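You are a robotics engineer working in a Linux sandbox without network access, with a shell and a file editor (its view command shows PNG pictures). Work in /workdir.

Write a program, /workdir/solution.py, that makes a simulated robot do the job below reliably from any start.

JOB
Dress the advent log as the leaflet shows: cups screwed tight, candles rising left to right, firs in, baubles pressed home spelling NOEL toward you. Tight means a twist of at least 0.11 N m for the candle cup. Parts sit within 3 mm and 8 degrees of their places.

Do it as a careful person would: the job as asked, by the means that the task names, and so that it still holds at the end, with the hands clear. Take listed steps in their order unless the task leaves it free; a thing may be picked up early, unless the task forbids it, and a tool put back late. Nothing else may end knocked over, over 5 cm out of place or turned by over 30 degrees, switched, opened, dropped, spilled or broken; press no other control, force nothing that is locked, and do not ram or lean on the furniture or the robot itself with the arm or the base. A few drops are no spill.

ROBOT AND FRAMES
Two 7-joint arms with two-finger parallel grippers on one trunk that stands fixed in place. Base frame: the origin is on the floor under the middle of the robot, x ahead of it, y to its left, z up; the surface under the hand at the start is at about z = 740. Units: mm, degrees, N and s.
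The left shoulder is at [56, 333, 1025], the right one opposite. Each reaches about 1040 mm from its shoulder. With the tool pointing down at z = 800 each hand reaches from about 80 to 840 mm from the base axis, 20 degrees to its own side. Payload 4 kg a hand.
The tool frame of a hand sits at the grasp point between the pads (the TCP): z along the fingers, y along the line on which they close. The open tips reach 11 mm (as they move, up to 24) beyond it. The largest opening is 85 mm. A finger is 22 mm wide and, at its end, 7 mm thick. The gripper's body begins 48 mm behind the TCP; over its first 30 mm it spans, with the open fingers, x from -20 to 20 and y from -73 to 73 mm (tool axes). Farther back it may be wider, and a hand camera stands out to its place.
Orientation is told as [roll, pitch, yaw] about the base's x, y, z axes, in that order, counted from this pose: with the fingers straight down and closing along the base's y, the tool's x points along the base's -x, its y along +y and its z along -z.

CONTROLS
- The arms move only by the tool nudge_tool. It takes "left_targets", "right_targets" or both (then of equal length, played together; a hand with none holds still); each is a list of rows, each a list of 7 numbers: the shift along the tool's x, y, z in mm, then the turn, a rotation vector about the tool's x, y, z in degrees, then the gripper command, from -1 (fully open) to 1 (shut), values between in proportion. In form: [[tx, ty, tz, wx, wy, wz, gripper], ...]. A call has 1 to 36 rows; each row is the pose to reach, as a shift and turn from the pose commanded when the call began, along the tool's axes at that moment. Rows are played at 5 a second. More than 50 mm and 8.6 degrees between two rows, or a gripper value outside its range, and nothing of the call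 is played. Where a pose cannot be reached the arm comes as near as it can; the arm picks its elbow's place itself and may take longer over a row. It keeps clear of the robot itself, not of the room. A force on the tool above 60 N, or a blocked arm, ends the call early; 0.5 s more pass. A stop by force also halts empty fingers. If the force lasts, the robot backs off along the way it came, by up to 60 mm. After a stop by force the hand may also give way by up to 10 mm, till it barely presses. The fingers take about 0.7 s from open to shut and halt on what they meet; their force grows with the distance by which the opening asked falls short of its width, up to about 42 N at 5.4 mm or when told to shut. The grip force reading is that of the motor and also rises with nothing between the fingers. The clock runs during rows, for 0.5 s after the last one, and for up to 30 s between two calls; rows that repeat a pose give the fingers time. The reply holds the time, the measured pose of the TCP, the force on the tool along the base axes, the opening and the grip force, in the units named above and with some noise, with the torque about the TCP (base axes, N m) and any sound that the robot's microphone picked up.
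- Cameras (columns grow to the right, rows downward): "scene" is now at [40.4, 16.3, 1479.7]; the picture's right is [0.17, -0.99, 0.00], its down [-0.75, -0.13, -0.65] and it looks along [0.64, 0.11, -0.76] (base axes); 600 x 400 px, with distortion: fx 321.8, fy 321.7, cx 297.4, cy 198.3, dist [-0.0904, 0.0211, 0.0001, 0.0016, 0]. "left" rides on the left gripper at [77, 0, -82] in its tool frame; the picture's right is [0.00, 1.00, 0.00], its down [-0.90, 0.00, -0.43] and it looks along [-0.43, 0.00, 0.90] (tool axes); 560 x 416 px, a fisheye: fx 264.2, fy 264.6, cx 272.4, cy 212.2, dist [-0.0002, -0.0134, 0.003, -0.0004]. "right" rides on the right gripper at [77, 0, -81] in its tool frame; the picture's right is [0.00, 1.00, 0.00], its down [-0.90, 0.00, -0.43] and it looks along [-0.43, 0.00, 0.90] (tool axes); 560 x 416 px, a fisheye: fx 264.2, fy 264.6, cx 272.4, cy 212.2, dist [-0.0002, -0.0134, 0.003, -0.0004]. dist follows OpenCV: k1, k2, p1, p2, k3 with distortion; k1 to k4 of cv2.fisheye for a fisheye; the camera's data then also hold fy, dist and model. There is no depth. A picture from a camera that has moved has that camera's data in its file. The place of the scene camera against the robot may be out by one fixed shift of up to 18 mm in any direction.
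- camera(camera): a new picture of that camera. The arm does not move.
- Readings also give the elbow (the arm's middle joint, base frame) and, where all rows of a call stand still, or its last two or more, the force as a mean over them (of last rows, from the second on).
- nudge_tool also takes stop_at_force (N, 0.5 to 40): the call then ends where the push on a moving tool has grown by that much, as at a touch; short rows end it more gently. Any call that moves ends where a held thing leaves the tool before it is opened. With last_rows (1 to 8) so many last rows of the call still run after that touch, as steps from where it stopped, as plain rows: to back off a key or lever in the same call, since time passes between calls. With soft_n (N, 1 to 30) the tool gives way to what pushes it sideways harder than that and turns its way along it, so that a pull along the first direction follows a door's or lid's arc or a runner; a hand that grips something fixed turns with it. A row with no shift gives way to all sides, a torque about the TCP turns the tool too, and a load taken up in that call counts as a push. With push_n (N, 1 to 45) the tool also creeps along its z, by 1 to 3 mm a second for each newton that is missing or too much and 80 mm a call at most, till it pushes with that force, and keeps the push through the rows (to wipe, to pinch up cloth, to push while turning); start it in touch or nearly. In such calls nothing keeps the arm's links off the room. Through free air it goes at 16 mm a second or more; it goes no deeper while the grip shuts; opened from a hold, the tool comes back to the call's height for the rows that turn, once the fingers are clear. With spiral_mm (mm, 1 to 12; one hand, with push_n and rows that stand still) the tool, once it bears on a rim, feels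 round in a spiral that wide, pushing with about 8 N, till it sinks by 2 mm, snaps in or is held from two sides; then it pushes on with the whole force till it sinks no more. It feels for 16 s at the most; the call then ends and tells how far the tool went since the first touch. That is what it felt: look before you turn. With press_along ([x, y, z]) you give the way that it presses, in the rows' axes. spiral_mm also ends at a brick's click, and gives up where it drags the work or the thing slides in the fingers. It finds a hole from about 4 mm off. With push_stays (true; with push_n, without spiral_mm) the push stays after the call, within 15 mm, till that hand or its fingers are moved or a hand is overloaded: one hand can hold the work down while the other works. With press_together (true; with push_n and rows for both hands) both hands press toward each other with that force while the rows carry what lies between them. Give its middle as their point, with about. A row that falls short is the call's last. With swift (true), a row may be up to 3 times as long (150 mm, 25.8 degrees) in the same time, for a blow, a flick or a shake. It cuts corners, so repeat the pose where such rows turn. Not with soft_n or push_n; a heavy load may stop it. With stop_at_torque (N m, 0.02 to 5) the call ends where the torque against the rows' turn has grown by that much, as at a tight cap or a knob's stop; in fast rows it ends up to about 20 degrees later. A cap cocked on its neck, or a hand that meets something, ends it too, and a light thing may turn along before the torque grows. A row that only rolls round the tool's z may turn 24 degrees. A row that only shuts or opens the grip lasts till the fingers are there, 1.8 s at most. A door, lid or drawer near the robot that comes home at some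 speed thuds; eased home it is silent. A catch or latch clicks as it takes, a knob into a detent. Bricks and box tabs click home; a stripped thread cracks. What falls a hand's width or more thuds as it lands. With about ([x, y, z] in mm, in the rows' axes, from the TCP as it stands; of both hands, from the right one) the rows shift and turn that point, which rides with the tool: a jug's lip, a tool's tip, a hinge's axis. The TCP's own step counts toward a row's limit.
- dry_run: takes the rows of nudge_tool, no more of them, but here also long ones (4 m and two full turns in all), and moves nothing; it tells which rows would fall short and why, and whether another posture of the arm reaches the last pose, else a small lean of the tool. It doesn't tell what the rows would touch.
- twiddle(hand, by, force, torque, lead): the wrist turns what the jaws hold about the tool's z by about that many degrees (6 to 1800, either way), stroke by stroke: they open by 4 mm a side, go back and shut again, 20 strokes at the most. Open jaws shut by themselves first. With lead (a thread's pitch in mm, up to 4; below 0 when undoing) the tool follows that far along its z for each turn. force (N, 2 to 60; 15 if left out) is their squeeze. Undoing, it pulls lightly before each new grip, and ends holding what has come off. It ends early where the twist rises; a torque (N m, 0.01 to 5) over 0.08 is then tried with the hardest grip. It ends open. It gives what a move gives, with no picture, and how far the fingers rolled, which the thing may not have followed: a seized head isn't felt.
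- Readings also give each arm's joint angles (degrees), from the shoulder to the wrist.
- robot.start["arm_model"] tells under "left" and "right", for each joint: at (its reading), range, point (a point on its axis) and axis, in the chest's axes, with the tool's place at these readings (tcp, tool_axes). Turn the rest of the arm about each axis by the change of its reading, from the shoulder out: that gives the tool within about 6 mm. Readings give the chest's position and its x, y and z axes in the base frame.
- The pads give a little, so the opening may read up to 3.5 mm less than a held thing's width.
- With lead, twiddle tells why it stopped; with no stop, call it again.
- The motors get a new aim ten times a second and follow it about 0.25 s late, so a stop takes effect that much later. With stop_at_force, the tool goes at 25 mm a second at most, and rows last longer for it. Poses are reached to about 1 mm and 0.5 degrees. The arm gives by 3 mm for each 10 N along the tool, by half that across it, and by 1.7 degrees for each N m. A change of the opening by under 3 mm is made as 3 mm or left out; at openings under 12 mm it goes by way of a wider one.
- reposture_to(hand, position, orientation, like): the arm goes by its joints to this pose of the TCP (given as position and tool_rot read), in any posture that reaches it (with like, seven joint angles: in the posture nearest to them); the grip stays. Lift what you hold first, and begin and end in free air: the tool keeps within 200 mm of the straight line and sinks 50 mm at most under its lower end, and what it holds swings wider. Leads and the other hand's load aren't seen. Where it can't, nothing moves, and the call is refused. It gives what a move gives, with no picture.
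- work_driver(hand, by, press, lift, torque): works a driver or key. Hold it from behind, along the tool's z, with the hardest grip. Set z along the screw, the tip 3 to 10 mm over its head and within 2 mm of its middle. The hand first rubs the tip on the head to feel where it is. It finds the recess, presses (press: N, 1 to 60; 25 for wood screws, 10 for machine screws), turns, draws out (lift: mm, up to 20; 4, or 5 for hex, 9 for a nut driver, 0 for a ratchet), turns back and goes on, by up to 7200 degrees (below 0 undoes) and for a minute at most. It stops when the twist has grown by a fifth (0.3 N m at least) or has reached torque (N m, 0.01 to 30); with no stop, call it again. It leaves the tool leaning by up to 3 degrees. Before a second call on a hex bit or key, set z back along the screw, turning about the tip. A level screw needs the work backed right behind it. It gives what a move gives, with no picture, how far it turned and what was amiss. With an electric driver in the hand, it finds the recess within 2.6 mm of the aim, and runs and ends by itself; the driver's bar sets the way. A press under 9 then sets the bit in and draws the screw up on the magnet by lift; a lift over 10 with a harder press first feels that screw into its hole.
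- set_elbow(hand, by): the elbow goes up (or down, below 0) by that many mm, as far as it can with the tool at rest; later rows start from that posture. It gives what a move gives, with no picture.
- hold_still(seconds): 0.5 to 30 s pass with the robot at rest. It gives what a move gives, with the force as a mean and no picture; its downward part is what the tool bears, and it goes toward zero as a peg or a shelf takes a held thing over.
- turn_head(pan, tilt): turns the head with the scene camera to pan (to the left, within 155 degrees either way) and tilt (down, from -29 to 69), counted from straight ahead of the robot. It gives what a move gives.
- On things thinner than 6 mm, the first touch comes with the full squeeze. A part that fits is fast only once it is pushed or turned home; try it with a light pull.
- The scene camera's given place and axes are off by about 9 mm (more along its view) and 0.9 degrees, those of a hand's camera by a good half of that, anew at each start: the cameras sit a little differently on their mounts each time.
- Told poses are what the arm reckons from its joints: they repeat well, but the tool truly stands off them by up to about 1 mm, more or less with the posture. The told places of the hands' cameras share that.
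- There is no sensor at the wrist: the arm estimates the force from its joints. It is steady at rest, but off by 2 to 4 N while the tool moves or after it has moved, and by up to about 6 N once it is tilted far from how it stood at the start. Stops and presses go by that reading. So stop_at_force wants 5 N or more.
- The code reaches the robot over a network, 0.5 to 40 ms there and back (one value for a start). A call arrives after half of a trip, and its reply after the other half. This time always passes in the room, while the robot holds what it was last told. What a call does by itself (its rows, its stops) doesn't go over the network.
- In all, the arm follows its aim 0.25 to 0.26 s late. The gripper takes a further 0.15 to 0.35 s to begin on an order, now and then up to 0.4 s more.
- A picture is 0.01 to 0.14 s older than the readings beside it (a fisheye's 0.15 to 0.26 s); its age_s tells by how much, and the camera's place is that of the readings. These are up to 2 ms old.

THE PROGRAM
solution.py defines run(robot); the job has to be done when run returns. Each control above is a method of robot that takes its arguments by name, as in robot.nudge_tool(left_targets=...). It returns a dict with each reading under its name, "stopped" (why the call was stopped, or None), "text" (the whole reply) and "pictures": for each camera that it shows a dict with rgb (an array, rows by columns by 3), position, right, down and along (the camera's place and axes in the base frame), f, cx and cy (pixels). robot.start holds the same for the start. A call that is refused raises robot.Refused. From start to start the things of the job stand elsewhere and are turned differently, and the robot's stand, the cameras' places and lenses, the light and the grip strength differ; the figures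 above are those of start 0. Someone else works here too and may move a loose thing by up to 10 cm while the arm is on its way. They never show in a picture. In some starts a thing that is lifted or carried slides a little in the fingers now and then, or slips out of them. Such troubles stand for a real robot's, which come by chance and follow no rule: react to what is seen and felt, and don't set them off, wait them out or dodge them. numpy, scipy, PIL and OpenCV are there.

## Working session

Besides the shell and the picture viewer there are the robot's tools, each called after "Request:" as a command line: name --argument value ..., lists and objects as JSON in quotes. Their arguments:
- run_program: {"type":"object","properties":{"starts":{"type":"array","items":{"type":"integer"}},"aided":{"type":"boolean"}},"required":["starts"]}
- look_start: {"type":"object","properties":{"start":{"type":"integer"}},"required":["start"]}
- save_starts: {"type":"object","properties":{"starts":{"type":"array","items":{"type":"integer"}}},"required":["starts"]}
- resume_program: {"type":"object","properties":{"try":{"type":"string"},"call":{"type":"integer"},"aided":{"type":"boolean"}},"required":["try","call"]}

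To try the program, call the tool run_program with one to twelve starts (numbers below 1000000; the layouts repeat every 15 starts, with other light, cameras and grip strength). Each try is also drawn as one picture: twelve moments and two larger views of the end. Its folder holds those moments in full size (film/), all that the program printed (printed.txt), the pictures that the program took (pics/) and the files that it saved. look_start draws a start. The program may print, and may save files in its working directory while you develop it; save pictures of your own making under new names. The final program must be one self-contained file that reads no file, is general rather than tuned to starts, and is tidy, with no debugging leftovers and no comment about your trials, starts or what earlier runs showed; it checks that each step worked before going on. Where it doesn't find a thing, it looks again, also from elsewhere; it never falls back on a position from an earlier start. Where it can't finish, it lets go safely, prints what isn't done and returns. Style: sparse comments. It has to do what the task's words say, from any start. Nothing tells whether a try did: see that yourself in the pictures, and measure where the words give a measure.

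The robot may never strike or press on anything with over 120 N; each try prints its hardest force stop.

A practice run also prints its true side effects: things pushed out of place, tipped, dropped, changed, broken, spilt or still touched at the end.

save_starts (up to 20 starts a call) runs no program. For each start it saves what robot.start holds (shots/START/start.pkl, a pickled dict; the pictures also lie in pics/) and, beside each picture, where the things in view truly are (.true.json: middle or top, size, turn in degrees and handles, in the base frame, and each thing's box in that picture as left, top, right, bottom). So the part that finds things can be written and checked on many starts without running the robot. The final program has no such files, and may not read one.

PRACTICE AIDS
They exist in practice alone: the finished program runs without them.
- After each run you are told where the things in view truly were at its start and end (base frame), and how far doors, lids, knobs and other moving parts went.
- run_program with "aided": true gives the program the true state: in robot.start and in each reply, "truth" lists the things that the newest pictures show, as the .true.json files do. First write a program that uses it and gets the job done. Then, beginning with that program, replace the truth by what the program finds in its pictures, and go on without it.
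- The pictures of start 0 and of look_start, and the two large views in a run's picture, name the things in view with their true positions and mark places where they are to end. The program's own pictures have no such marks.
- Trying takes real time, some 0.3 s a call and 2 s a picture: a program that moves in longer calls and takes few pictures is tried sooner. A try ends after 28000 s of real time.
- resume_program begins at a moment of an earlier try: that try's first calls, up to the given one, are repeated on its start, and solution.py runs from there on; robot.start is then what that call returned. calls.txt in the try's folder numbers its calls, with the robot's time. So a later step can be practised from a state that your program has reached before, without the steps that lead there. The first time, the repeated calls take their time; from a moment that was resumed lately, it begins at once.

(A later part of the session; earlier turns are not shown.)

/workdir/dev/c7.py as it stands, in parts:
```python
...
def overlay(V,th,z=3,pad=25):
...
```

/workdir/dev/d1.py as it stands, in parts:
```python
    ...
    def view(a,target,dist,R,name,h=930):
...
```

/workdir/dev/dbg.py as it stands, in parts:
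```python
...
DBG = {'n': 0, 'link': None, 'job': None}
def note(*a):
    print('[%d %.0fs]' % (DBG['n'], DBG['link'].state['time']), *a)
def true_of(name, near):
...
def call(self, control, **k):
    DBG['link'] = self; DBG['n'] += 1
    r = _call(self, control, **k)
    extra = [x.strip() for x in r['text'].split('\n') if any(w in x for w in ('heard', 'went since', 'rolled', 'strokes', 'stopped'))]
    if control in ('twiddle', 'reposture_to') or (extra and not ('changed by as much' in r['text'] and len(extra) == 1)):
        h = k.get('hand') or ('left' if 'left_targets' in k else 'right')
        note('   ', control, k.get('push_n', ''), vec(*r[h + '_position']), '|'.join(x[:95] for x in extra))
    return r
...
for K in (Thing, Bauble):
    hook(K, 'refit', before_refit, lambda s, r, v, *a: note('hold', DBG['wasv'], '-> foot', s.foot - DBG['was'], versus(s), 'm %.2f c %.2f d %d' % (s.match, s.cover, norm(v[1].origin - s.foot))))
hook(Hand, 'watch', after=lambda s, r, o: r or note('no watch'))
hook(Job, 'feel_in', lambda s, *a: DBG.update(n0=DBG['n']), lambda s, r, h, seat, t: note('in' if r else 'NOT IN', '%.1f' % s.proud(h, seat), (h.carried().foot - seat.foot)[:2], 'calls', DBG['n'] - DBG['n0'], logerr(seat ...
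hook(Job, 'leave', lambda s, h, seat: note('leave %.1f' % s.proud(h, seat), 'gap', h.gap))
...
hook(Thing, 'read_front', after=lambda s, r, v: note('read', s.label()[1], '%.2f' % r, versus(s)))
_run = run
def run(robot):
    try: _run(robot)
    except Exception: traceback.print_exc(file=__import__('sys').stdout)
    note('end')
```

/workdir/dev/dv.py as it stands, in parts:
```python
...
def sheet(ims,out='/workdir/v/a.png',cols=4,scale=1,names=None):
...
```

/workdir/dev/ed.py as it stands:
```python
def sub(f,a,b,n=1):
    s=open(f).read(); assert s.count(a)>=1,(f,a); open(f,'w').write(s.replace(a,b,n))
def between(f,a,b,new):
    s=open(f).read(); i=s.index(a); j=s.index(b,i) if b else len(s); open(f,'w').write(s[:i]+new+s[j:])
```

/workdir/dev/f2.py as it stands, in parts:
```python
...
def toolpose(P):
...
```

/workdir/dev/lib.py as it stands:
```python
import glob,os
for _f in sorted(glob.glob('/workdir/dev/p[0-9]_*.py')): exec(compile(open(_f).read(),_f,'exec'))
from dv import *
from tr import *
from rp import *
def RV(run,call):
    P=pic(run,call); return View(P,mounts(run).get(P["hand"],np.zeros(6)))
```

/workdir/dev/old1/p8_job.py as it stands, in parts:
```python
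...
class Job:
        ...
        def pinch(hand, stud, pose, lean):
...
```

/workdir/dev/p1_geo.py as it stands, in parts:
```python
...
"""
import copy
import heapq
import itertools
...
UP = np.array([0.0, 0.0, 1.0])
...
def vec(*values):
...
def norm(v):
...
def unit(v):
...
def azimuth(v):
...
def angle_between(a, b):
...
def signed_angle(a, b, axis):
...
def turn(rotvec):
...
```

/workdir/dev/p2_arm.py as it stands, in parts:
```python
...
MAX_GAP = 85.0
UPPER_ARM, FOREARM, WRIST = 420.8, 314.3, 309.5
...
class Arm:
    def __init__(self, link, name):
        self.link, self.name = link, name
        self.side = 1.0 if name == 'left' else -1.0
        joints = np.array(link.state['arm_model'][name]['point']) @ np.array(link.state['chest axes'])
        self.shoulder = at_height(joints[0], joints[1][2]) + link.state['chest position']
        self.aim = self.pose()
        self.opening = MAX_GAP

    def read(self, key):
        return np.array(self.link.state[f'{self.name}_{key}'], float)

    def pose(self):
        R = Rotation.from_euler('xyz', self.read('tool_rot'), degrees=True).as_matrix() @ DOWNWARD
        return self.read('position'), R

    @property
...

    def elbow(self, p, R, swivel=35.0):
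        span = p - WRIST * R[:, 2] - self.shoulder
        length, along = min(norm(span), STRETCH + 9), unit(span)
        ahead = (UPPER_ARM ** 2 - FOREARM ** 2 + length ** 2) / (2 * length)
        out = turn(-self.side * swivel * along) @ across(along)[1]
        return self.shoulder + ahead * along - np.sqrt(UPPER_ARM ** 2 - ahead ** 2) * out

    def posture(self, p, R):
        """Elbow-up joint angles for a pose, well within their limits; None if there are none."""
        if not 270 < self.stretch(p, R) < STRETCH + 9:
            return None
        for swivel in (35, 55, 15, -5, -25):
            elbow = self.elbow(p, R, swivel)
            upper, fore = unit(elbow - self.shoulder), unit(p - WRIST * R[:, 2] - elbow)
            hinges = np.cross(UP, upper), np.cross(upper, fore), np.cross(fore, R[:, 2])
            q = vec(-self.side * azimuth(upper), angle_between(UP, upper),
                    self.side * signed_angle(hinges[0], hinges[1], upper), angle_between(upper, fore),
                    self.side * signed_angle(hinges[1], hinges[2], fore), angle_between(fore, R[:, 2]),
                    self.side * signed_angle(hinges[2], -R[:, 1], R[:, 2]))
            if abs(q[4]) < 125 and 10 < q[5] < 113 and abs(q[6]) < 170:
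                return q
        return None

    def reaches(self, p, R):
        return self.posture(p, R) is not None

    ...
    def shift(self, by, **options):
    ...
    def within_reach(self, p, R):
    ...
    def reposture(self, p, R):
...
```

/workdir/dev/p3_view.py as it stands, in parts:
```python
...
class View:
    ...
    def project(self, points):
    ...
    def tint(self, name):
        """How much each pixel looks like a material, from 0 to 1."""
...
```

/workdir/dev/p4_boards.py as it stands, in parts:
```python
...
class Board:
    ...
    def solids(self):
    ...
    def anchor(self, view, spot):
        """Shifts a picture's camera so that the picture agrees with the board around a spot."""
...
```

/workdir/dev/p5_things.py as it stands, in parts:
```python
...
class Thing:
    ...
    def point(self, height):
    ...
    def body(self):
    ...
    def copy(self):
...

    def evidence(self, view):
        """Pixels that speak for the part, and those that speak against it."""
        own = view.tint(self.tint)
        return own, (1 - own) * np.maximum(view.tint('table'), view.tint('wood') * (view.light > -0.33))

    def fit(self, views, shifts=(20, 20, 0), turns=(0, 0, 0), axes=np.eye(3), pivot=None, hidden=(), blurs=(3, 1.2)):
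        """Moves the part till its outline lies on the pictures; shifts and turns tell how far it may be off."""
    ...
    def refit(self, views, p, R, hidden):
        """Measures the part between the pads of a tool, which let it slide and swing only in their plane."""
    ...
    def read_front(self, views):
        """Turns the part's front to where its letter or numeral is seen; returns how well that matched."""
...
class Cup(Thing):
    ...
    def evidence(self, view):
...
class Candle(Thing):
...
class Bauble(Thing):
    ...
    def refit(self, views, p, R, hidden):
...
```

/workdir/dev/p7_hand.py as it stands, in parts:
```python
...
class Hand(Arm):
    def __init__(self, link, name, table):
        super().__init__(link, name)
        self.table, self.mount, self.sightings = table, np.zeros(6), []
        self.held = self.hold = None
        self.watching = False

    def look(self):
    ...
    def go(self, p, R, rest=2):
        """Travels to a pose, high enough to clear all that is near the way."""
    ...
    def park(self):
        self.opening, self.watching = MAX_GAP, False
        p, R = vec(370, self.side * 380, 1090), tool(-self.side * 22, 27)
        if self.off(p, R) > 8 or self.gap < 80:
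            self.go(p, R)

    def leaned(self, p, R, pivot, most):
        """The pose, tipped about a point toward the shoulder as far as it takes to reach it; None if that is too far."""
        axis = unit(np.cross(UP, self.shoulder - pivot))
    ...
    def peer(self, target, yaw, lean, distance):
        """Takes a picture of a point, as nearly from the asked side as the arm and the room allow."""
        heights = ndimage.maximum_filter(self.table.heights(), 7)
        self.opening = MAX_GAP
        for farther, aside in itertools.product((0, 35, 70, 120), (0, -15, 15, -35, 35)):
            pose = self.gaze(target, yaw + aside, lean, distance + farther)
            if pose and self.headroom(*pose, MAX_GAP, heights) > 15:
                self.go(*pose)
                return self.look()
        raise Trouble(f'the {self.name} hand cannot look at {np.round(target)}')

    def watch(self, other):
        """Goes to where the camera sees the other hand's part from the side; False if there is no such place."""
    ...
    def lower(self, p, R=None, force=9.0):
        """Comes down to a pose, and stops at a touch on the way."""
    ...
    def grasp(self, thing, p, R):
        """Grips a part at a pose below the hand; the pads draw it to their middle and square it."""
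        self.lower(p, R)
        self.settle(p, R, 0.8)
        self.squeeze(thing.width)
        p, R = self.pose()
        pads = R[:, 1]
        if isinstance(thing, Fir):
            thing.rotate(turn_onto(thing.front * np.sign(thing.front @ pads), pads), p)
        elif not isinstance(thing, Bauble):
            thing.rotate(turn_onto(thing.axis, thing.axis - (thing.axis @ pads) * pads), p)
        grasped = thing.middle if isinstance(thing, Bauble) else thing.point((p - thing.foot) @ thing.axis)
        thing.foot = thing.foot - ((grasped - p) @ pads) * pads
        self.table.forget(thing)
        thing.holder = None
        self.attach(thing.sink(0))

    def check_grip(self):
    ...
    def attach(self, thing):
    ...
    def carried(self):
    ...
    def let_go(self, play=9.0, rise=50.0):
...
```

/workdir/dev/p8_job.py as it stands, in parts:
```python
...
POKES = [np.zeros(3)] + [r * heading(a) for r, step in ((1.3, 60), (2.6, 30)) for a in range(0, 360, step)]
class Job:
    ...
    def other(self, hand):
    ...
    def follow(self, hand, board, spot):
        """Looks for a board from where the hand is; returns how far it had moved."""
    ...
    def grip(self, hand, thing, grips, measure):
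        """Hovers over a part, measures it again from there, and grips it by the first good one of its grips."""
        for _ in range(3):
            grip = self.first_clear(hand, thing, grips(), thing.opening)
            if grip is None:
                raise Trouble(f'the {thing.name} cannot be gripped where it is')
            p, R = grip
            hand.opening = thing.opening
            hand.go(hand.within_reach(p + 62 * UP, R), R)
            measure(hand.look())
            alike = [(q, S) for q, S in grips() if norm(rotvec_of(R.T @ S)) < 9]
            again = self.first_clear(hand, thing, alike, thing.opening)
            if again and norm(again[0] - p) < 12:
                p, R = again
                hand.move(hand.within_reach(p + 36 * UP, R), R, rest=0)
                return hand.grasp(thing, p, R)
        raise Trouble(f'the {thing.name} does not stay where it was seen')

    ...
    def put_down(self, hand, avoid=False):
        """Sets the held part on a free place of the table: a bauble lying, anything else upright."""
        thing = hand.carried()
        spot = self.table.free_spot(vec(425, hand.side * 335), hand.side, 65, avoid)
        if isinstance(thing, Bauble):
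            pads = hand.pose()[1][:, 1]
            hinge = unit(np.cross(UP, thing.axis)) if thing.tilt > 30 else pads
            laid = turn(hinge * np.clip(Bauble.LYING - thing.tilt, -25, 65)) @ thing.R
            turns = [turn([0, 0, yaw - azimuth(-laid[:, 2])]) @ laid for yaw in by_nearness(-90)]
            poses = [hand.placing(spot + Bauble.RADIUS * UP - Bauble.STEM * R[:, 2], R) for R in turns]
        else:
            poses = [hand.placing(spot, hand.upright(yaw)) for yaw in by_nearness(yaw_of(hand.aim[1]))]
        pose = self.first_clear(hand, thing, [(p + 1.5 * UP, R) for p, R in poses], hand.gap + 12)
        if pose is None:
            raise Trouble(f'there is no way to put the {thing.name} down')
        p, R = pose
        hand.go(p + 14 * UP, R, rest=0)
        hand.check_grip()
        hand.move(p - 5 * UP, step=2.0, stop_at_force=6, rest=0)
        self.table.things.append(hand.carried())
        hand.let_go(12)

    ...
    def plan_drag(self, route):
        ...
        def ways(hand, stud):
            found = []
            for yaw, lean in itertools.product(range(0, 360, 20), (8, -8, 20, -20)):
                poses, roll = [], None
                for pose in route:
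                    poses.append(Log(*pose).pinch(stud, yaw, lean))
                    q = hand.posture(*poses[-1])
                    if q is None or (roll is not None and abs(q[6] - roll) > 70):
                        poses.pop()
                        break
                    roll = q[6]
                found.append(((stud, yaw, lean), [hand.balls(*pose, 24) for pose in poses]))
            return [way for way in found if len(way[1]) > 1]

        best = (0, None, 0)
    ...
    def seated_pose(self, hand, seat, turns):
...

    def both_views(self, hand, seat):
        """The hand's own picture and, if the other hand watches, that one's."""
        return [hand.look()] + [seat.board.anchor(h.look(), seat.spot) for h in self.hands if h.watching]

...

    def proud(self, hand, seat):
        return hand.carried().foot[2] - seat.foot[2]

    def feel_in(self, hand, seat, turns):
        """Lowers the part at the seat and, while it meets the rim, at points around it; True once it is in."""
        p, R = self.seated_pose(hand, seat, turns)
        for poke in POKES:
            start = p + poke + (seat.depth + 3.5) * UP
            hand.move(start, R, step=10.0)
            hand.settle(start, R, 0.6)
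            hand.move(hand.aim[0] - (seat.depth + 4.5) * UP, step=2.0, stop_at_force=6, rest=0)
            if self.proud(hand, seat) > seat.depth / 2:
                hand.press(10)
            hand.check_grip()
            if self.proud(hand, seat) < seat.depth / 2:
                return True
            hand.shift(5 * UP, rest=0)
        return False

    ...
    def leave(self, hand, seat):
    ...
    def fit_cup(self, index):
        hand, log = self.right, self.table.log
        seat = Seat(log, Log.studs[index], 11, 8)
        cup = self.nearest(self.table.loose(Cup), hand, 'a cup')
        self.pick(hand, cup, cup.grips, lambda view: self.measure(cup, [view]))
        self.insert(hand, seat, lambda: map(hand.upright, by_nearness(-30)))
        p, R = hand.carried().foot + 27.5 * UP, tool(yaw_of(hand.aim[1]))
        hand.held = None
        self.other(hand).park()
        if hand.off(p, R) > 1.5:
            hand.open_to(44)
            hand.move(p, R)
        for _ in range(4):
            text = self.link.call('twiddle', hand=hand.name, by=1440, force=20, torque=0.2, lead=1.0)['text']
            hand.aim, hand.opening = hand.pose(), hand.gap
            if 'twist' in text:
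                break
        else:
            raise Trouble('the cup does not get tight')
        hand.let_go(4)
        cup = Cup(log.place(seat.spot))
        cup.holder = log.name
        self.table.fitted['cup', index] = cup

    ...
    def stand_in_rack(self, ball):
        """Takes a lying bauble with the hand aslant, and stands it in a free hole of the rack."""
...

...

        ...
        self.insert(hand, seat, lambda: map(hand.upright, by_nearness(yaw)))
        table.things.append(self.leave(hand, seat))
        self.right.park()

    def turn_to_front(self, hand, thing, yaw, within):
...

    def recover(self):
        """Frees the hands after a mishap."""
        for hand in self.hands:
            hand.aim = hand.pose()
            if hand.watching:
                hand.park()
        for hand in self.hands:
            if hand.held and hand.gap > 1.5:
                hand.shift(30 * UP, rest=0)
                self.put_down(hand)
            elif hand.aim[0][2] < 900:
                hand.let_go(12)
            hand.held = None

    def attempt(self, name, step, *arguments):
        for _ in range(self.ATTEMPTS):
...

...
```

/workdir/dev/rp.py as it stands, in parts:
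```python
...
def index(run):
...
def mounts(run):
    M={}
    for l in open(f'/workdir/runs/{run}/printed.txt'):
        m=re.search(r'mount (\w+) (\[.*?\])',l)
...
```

```bash
cd /workdir/dev && cat > g1.py <<'EOF'
from f2 import *
ims=[]
for run,cs in (('011_start16',(150,171,193,215)),('012_start32',(150,)),('012_start33',(123,))):
    for c in cs:
        V=RV(run,c); p,R=toolpose(V.picture); th=Cup(p-27.5*UP)
        ims.append(overlay(V,th,pad=22))
        px=V.project(th.body()); lo=np.clip(px.min(0)-22,0,V.size).astype(int); hi=np.clip(px.max(0)+22,0,V.size).astype(int)
        e=np.dstack([V.tint('brass'),V.tint('wood'),V.tint('table')])[lo[1]:hi[1],lo[0]:hi[0]]*255
        ims.append(cv2.resize(e,ims[-1].shape[1::-1])[::-1,::-1])
sheet(ims,cols=6,scale=0.8)
EOF
python3 g1.py
```

```text
(no output)
```

View /workdir/v/a.png

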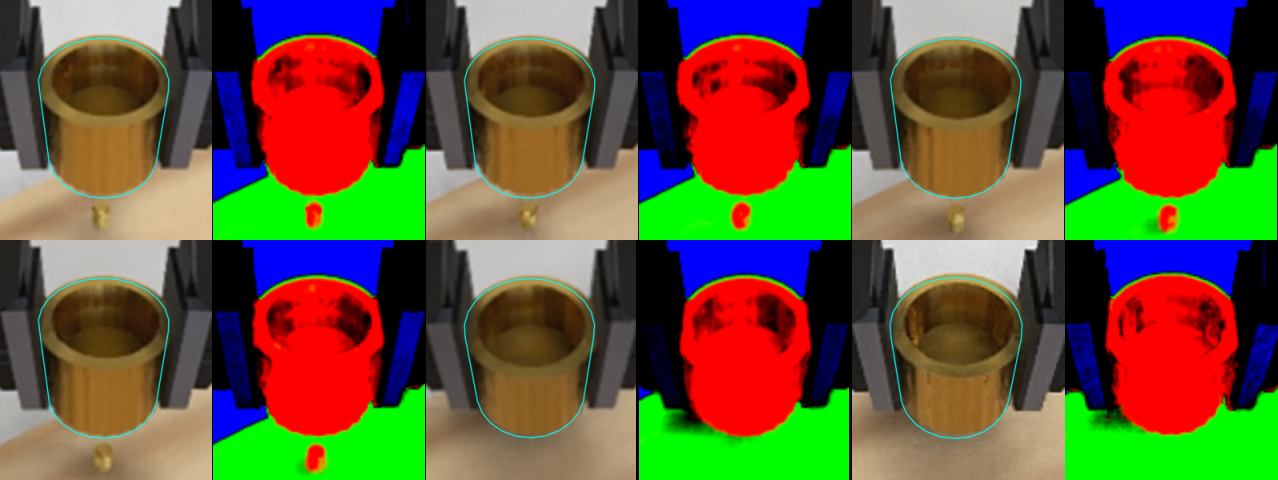

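```bash
cd /workdir/dev && python3 - <<'EOF'
from ed import *
sub('p5_things.py',"""    def evidence(self, view):
        own = np.maximum(view.tint('brass'), view.tint('wood') * (view.light < -0.36))
        return own, (1 - own) * super().evidence(view)[1]
""","""    def evidence(self, view):
        own, bare = super().evidence(view)
        if self.holder is None:
            own = np.maximum(own, view.tint('wood') * (view.light < -0.36))
        return own, (1 - own) * bare
""")
EOF
cat > g2.py <<'EOF'
from f2 import *
for run in ('011_start16','011_start20'):
    L=[(int(re.match(r'\[(\d+)',l)[1]),l.strip()) for l in open(f'/workdir/runs/{run}/printed.txt') if ' hold ' in l or ' take ' in l]
    k=None; nc=0
    for c,l in L:
        if ' take ' in l:
            k=l.split('take ')[1].split('[')[0].split(); nc+=k[0]=='candle'; continue
        if c not in index(run): c-=1
        if c not in index(run): continue
        V=RV(run,c); p,R=toolpose(V.picture); yaw=float(re.search(r'yaw (\S+)/',l)[1]); F=turn([0,0,yaw-90])
        if k[0]=='cup': th=Cup(p-27.5*UP)
        elif k[0]=='candle': n=[107,92,77,62][nc-1]; th=Candle(p-(n-15)*UP,F,n)
        elif k[0]=='bauble' and R[0,2]>0.2: th=Bauble(p+7*R[:,2],k[1],F)
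        else: continue
        th.holder='hand'; s=th.copy().refit([V],p,R,[])
        d=[norm(np.cross(unit(th.point(h)-V.origin),s.point(h)-th.point(h))) for h in (0,th.length/2,th.length)]
        print(run[-2:],c,k,vec(*d),(s.foot-th.foot)@R,'m %.2f'%s.match,'|',l.split('hold')[1])
EOF
python3 g2.py
```

```text
16 150 ['cup'] [1.2 0.4 0.6] [ 0.3 -0.6 -2. ] m 0.97 |  err [ 0.1 -0.9 -0.3] tilt 0/0 yaw -90/17 gap 29.9
16 171 ['cup'] [1.1 0.4 0.6] [ 0.4 -0.7 -1.9] m 0.98 |  err [ 0.  -0.9  0.1] tilt 0/0 yaw -90/107 gap 29.9
16 193 ['cup'] [1.  0.6 1.5] [ 1.  -0.5 -2.6] m 0.98 |  err [-0.7 -0.2 -0.2] tilt 0/0 yaw -90/-35 gap 29.6
16 215 ['cup'] [0.9 0.3 0.7] [ 0.5 -0.4 -1.9] m 0.98 |  err [-0.  -0.2  0.2] tilt 0/0 yaw -90/-89 gap 29.6
16 239 ['candle'] [1.7 0.9 0.4] [-1.1 -1.  -1.2] m 0.98 |  err [ 0.2 -0.3 -0.4] tilt 0/1 yaw -90/-90 gap 21.9
16 262 ['candle'] [1.7 0.4 0.5] [-1.3 -0.3 -1.3] m 0.99 |  err [-0.2 -0.8  0.3] tilt 0/1 yaw -90/-91 gap 21.9
16 286 ['candle'] [2.  2.  3.4] [ 0.6 -0.9 -5.9] m 0.94 |  err [ 0.  -1.  -0.2] tilt 0/0 yaw -90/-84 gap 21.6
16 309 ['candle'] [2.8 0.5 0.3] [-1.7 -0.5 -2.7] m 0.97 |  err [ 0.1 -1.  -0.2] tilt 0/0 yaw -91/-99 gap 21.6
16 442 ['bauble', 'N'] [0.5 0.8 1. ] [ 0.6 -0.1 -0.1] m 0.77 |  err [-0.7 -0.2  0. ] tilt 0/0 yaw -90/-90 gap 44.9
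16 676 ['bauble', 'L'] [0.3 0.2 0.2] [ 0.1 -0.2 -0. ] m 0.90 |  err [0.6 0.8 0.6] tilt 0/2 yaw -140/96 gap 44.9
16 719 ['bauble', 'L'] [4.5 0.8 0.5] [ 5.8 -1.6 -2.9] m 0.91 |  err [1.  1.5 0.2] tilt 0/6 yaw -139/0 gap 44.9
16 725 ['bauble', 'L'] [7.6 0.8 1.2] [ 13.1  -1.8 -11.3] m 0.88 |  err [ 2.9  3.7 -1.4] tilt 0/23 yaw -139/-2 gap 44.4
16 727 ['bauble', 'L'] [7.6 0.9 0.9] [ 13.2  -1.6 -11.6] m 0.87 |  err [ 2.7  2.9 -1.9] tilt 0/22 yaw -140/-2 gap 44.4
20 357 ['cup'] [1.2 0.5 0.5] [ 1.1 -0.5 -3.2] m 0.97 |  err [-0.1 -1.  -0.6] tilt 0/0 yaw -90/60 gap 30.0
20 378 ['cup'] [0.8 0.5 0.5] [ 1.4 -0.5 -2.8] m 0.98 |  err [ 0.6 -1.  -0.8] tilt 0/1 yaw -90/157 gap 29.6
20 402 ['cup'] [1.  0.8 0.8] [ 0.6 -0.6 -2. ] m 0.98 |  err [ 0.6 -0.9 -0.3] tilt 0/0 yaw -90/-105 gap 29.6
20 422 ['cup'] [1.6 0.4 1.3] [ 0.5 -0.5 -3.2] m 0.98 |  err [-0.3 -0.7  0.5] tilt 0/1 yaw -90/-103 gap 29.6
20 445 ['candle'] [1.5 0.8 0.7] [-0.6 -0.8 -2.3] m 0.99 |  err [ 0.6 -1.1  0.6] tilt 0/1 yaw -92/-94 gap 22.0
20 470 ['candle'] [1.8 1.8 3.1] [ 0.1 -0.5 -5.5] m 0.98 |  err [ 0.7 -1.  -0.2] tilt 0/0 yaw -93/-93 gap 22.0
20 493 ['candle'] [1.1 1.4 1.7] [-0.5 -0.7 -1. ] m 0.99 |  err [ 0.1 -0.4  0.3] tilt 0/0 yaw -93/-93 gap 22.0
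20 517 ['candle'] [1.7 0.9 1.4] [-0.9 -0.6 -1.6] m 0.99 |  err [ 0.2 -0.7  0.5] tilt 0/0 yaw -92/-91 gap 22.0
20 630 ['bauble', 'N'] [1.  0.6 0.8] [ 1.4 -0.5 -0.9] m 0.78 |  err [ 0.2 -0.1  0.4] tilt 0/0 yaw -93/-94 gap 44.8
20 671 ['bauble', 'O'] [1.5 0.9 0.8] [ 1.3 -1.2 -1.2] m 0.79 |  err [ 0.8 -0.  -0.4] tilt 0/1 yaw -93/-93 gap 44.8
20 775 ['bauble', 'E'] [1.8 0.6 2. ] [ 1.6  1.7 -1.8] m 0.83 |  err [ 0.6 -0.1 -0.5] tilt 0/3 yaw -93/71 gap 44.4
20 782 ['bauble', 'E'] [4.  2.4 4.6] [ 6.3  3.  -7.2] m 0.84 |  err [ 1.6 -0.5 -2.4] tilt 0/9 yaw -93/70 gap 44.4
20 790 ['bauble', 'E'] [4.6 4.1 6.3] [ 3.9  4.9 -7.8] m 0.80 |  err [ 0.8 -1.6 -4.5] tilt 0/10 yaw -93/70 gap 44.4
20 835 ['bauble', 'L'] [1.2 0.7 0.4] [ 1.1 -0.9 -0.6] m 0.83 |  err [ 0.5 -0.1  0.1] tilt 0/0 yaw -93/-92 gap 44.8
```

```bash
cd /workdir/dev && python3 - <<'EOF'
from ed import *
f='p2_arm.py'
sub(f,"swivel=35.0","swivel=0.0")
between(f,"        for swivel in (35, 55","    def reaches",'''        for swivel in (0, 15, 30, -15, -30):
            elbow = self.elbow(p, R, swivel)
            upper, fore = unit(elbow - self.shoulder), unit(p - WRIST * R[:, 2] - elbow)
            ahead = np.sign(np.cross(UP, upper) @ np.cross(upper, fore))
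            hinges = ahead * np.cross(UP, upper), np.cross(upper, fore), np.cross(fore, R[:, 2])
            q = vec(-self.side * azimuth(ahead * upper), ahead * angle_between(UP, upper),
                    self.side * signed_angle(hinges[0], hinges[1], upper), angle_between(upper, fore),
                    self.side * signed_angle(hinges[1], hinges[2], fore), angle_between(fore, R[:, 2]),
                    self.side * signed_angle(hinges[2], -R[:, 1], R[:, 2]))
            if abs(q[2]) < 70 and abs(q[4]) < 125 and 10 < q[5] < 113 and abs(q[6]) < 168:
                return q
        return None

''')
sub(f,'''        self.aim = self.pose()


class Link''','''        self.aim = self.pose()

    def untwist(self):
        """Brings the upper arm back to its plain posture if it has wound itself up."""
        if abs(self.read('joint angles')[2]) > 75:
            with contextlib.suppress(Trouble):
                self.reposture(*self.aim)


class Link''')
sub('p1_geo.py',"import copy\n","import contextlib\nimport copy\n")
f='p7_hand.py'
sub(f,"""            self.go(p, R)

    def leaned""","""            self.go(p, R)
            self.untwist()

    def leaned""")
sub(f,"""        thing.holder = None
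        self.attach""","""        thing.holder = self.name
        self.attach""")
f='p8_job.py'
sub(f,"""        self.table.things.append(hand.carried())
        hand.let_go(12)""","""        thing.holder = None
        self.table.things.append(hand.carried())
        hand.let_go(12)""")
sub(f,"""            return [way for way in found if len(way[1]) > 1]
""","""            return [way for way in found if len(way[1]) > 1 and hand.reaches(*hover(hand, way[0]))]

        def hover(hand, pinch):
            p, R = self.table.log.pinch(*pinch)
            return hand.within_reach(p + 60 * UP, R), R
""")
between(f,"    def both_views","    def proud",'''    def has_slid(self, hand, view):
        """Whether the hand's own camera shows the held part elsewhere than it was gripped."""
        thing = hand.carried()
        seen = thing.copy().refit([view], *hand.pose(), self.table.solids())
        ends = ((thing.foot, seen.foot), (thing.middle, seen.middle))
        return max(norm(np.cross(unit(was - view.origin), now - was)) for was, now in ends) > 3

    def check_hold(self, hand, seat, doubt):
        """Looks at the held part; in doubt, the other hand's camera helps to measure it."""
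        hand.check_grip()
        view, watcher, thing = hand.look(), self.other(hand), hand.carried()
        if (self.has_slid(hand, view) or doubt) and watcher.watch(hand):
            views = [view, seat.board.anchor(watcher.look(), seat.spot)]
            seen = thing.copy().refit(views, *hand.pose(), self.table.solids())
            watcher.park()
            if seen.match > 0.7 and norm(seen.middle - thing.middle) < 15:
                thing.foot, thing.R = seen.foot, seen.R
        if seat.board is self.table.log and isinstance(thing, (Candle, Bauble)):
            thing.read_front([view])
        hand.attach(thing)

    def offer(self, hand, seat, turns, doubt):
        """Carries the held part to just over its seat, and measures both."""
        for _ in range(3):
            p, R = self.seated_pose(hand, seat, turns)
            hand.go(hand.within_reach(p + (seat.depth + 32) * UP, R), R)
            hand.check_grip()
            if self.follow(hand, seat.board, seat.spot) < 6:
                break
        p, R = self.seated_pose(hand, seat, turns)
        hand.lower(p + (seat.depth + 12) * UP, R)
        self.check_hold(hand, seat, doubt)

''')
sub(f,"def feel_in(self, hand, seat, turns):","def feel_in(self, hand, seat, turns, pokes):")
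sub(f,"for poke in POKES:","for poke in pokes:")
sub(f,"""        for _ in range(3):
            self.offer(hand, seat, turns)
            if self.feel_in(hand, seat, turns):""","""        for doubt, pokes in ((False, POKES[:1]), (True, POKES[:7]), (True, POKES)):
            self.offer(hand, seat, turns, doubt)
            if self.feel_in(hand, seat, turns, pokes):""")
sub(f,"""        self.other(hand).park()
        if hand.off""","""        if hand.off""")
sub(f,"""        table.things.append(self.leave(hand, seat))
        self.right.park()
""","""        table.things.append(self.leave(hand, seat))
""")
between(f,"    def recover","    def attempt",'''    def recover(self):
        """Frees the hands after a mishap."""
        for hand in self.hands:
            hand.aim = hand.pose()
        for hand in sorted(self.hands, key=lambda hand: bool(hand.held)):
            with contextlib.suppress(Trouble):
                if hand.held and hand.gap > 1.5:
                    hand.shift(30 * UP, rest=0)
                    self.put_down(hand)
                elif hand.aim[0][2] < 900 or hand.held:
                    hand.let_go(12)
                hand.park()

''')
sub('p7_hand.py',"self.opening, self.watching = MAX_GAP, False\n","self.opening = MAX_GAP\n")
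sub('p7_hand.py',"        self.watching = False\n","")
f='dbg.py'
sub(f,"""    extra = [""","""    with open('joints.txt', 'a') as jf: jf.write('%d %s %s\\n' % (DBG['n'], control, ' '.join(str(vec(*r[h + k2]).round()) for h in ('left', 'right') for k2 in ('_position', '_joint angles', '_wrist_force') if h + k2 in r)))
    extra = [""")
sub(f,"norm(v[1].origin - s.foot)","norm(v[-1].origin - s.foot)")
sub(f,"note('hold', DBG['wasv']","note('hold%d' % len(v), DBG['wasv']")
sub(f,"lambda s, r, h, seat, t: note('in'","lambda s, r, h, seat, *t: note('in'")
sub(f,"except Exception: traceback.print_exc(file=__import__('sys').stdout)","except Exception: print('CRASH', ' | '.join(l.strip() for l in traceback.format_exc().split('\\n')[-7:])[-600:])")
s=open(f).read()
s=s.replace("def note(*a):\n    print('[%d %.0fs]' % (DBG['n'], DBG['link'].state['time']), *a)","def note(*a):\n    with open('notes.txt', 'a') as nf: print('[%d %.0fs]' % (DBG['n'], DBG['link'].state['time']), *a, file=nf)")
s=s.replace("_run = run","""_print = print
def print(*a, **k):
    _print(*a, **k)
    if 'file' not in k and DBG['link']: note('!!', *a)
_run = run""")
open(f,'w').write(s)
sub('rp.py',"for l in open(f'/workdir/runs/{run}/printed.txt'):","for l in open((glob.glob(f'/workdir/runs/{run}/notes.txt')+[f'/workdir/runs/{run}/printed.txt'])[0]):")
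EOF
./build.sh dbg.py; cat f3.py | head -30
```

```text
1900 /workdir/solution.py
from lib import *
from c6 import VW
import time
np.set_printoptions(precision=0,suppress=True,linewidth=170)
class Rb: start=pickle.load(open('/workdir/shots/0/start.pkl','rb'))
for n in (16,19,20,28):
  for flip in (0,1):
    J=Job(Rb); tb=J.table; tb.read([VW(n,'sv_left'),VW(n,'sv_right')])
    tb.log.pose[2]=wrap((tb.log.yaw+180)%180-180+180*flip); tb.things=[t for t in tb.things if t.holder]
    print(n,tb.log.pose)
    for k in range(6):
        r=tb.log_route(vec(490,np.clip((tb.pick_rack.pose[1]+tb.candle_rack.pose[1])/2,-40,60)))
        if norm(r[-1,:2]-tb.log.pose[:2])<30 and abs(wrap(tb.log.yaw+90))<3: break
        t0=time.time()
        try: pin,c=J.plan_drag(r)
        except Trouble as e: print('   ',e); break
        print('   ',pin,c,len(r),r[c-1],'%.0fs'%(time.time()-t0)); tb.log.pose=r[c-1].copy()
```

```bash
cd /workdir/dev && timeout 550 python3 f3.py
```

```text
16 [716. -79. -92.]
    (((-99.0, 30.0), 40, 8), ((99.0, 30.0), 0, -8)) 22 22 [488. -55. -90.] 1s
16 [716. -79.  88.]
    (((99.0, 30.0), 20, -8), ((-99.0, 30.0), 60, 8)) 19 31 [536. -55.  -8.] 3s
    (((-99.0, 30.0), 60, 8), ((99.0, 30.0), 120, 8)) 16 16 [488. -55. -90.] 4s
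19 [ 698.  -64. -103.]
    (((-99.0, 30.0), 40, 8), ((99.0, 30.0), 0, -8)) 21 21 [482. -76. -90.] 2s
19 [698. -64.  77.]
    (((99.0, 30.0), 20, -8), ((-99.0, 30.0), 60, 8)) 18 30 [530. -76.  -8.] 3s
    (((-99.0, 30.0), 60, 8), ((99.0, 30.0), 120, 8)) 15 15 [482. -76. -90.] 4s
20 [700. -83. -75.]
    (((-99.0, 30.0), 0, 8), ((99.0, 30.0), 0, 8)) 22 22 [472. -71. -90.] 2s
20 [700. -83. 105.]
    (((99.0, 30.0), 100, 8), ((-99.0, 30.0), 80, -8)) 17 29 [532. -95. 188.] 4s
    (((-99.0, 30.0), 0, -8), ((99.0, 30.0), 40, -8)) 17 17 [472. -71. 270.] 4s
28 [672.  15. -90.]
    (((-99.0, 30.0), 0, 8), ((99.0, 30.0), 0, 8)) 18 18 [492.   3. -90.] 2s
28 [672.  15.  90.]
    (((99.0, 30.0), 20, -8), ((-99.0, 30.0), 80, 8)) 20 32 [504.   3.  -8.] 4s
    (((-99.0, 30.0), 60, 8), ((99.0, 30.0), 140, 8)) 14 14 [492.   3. -90.] 3s
```

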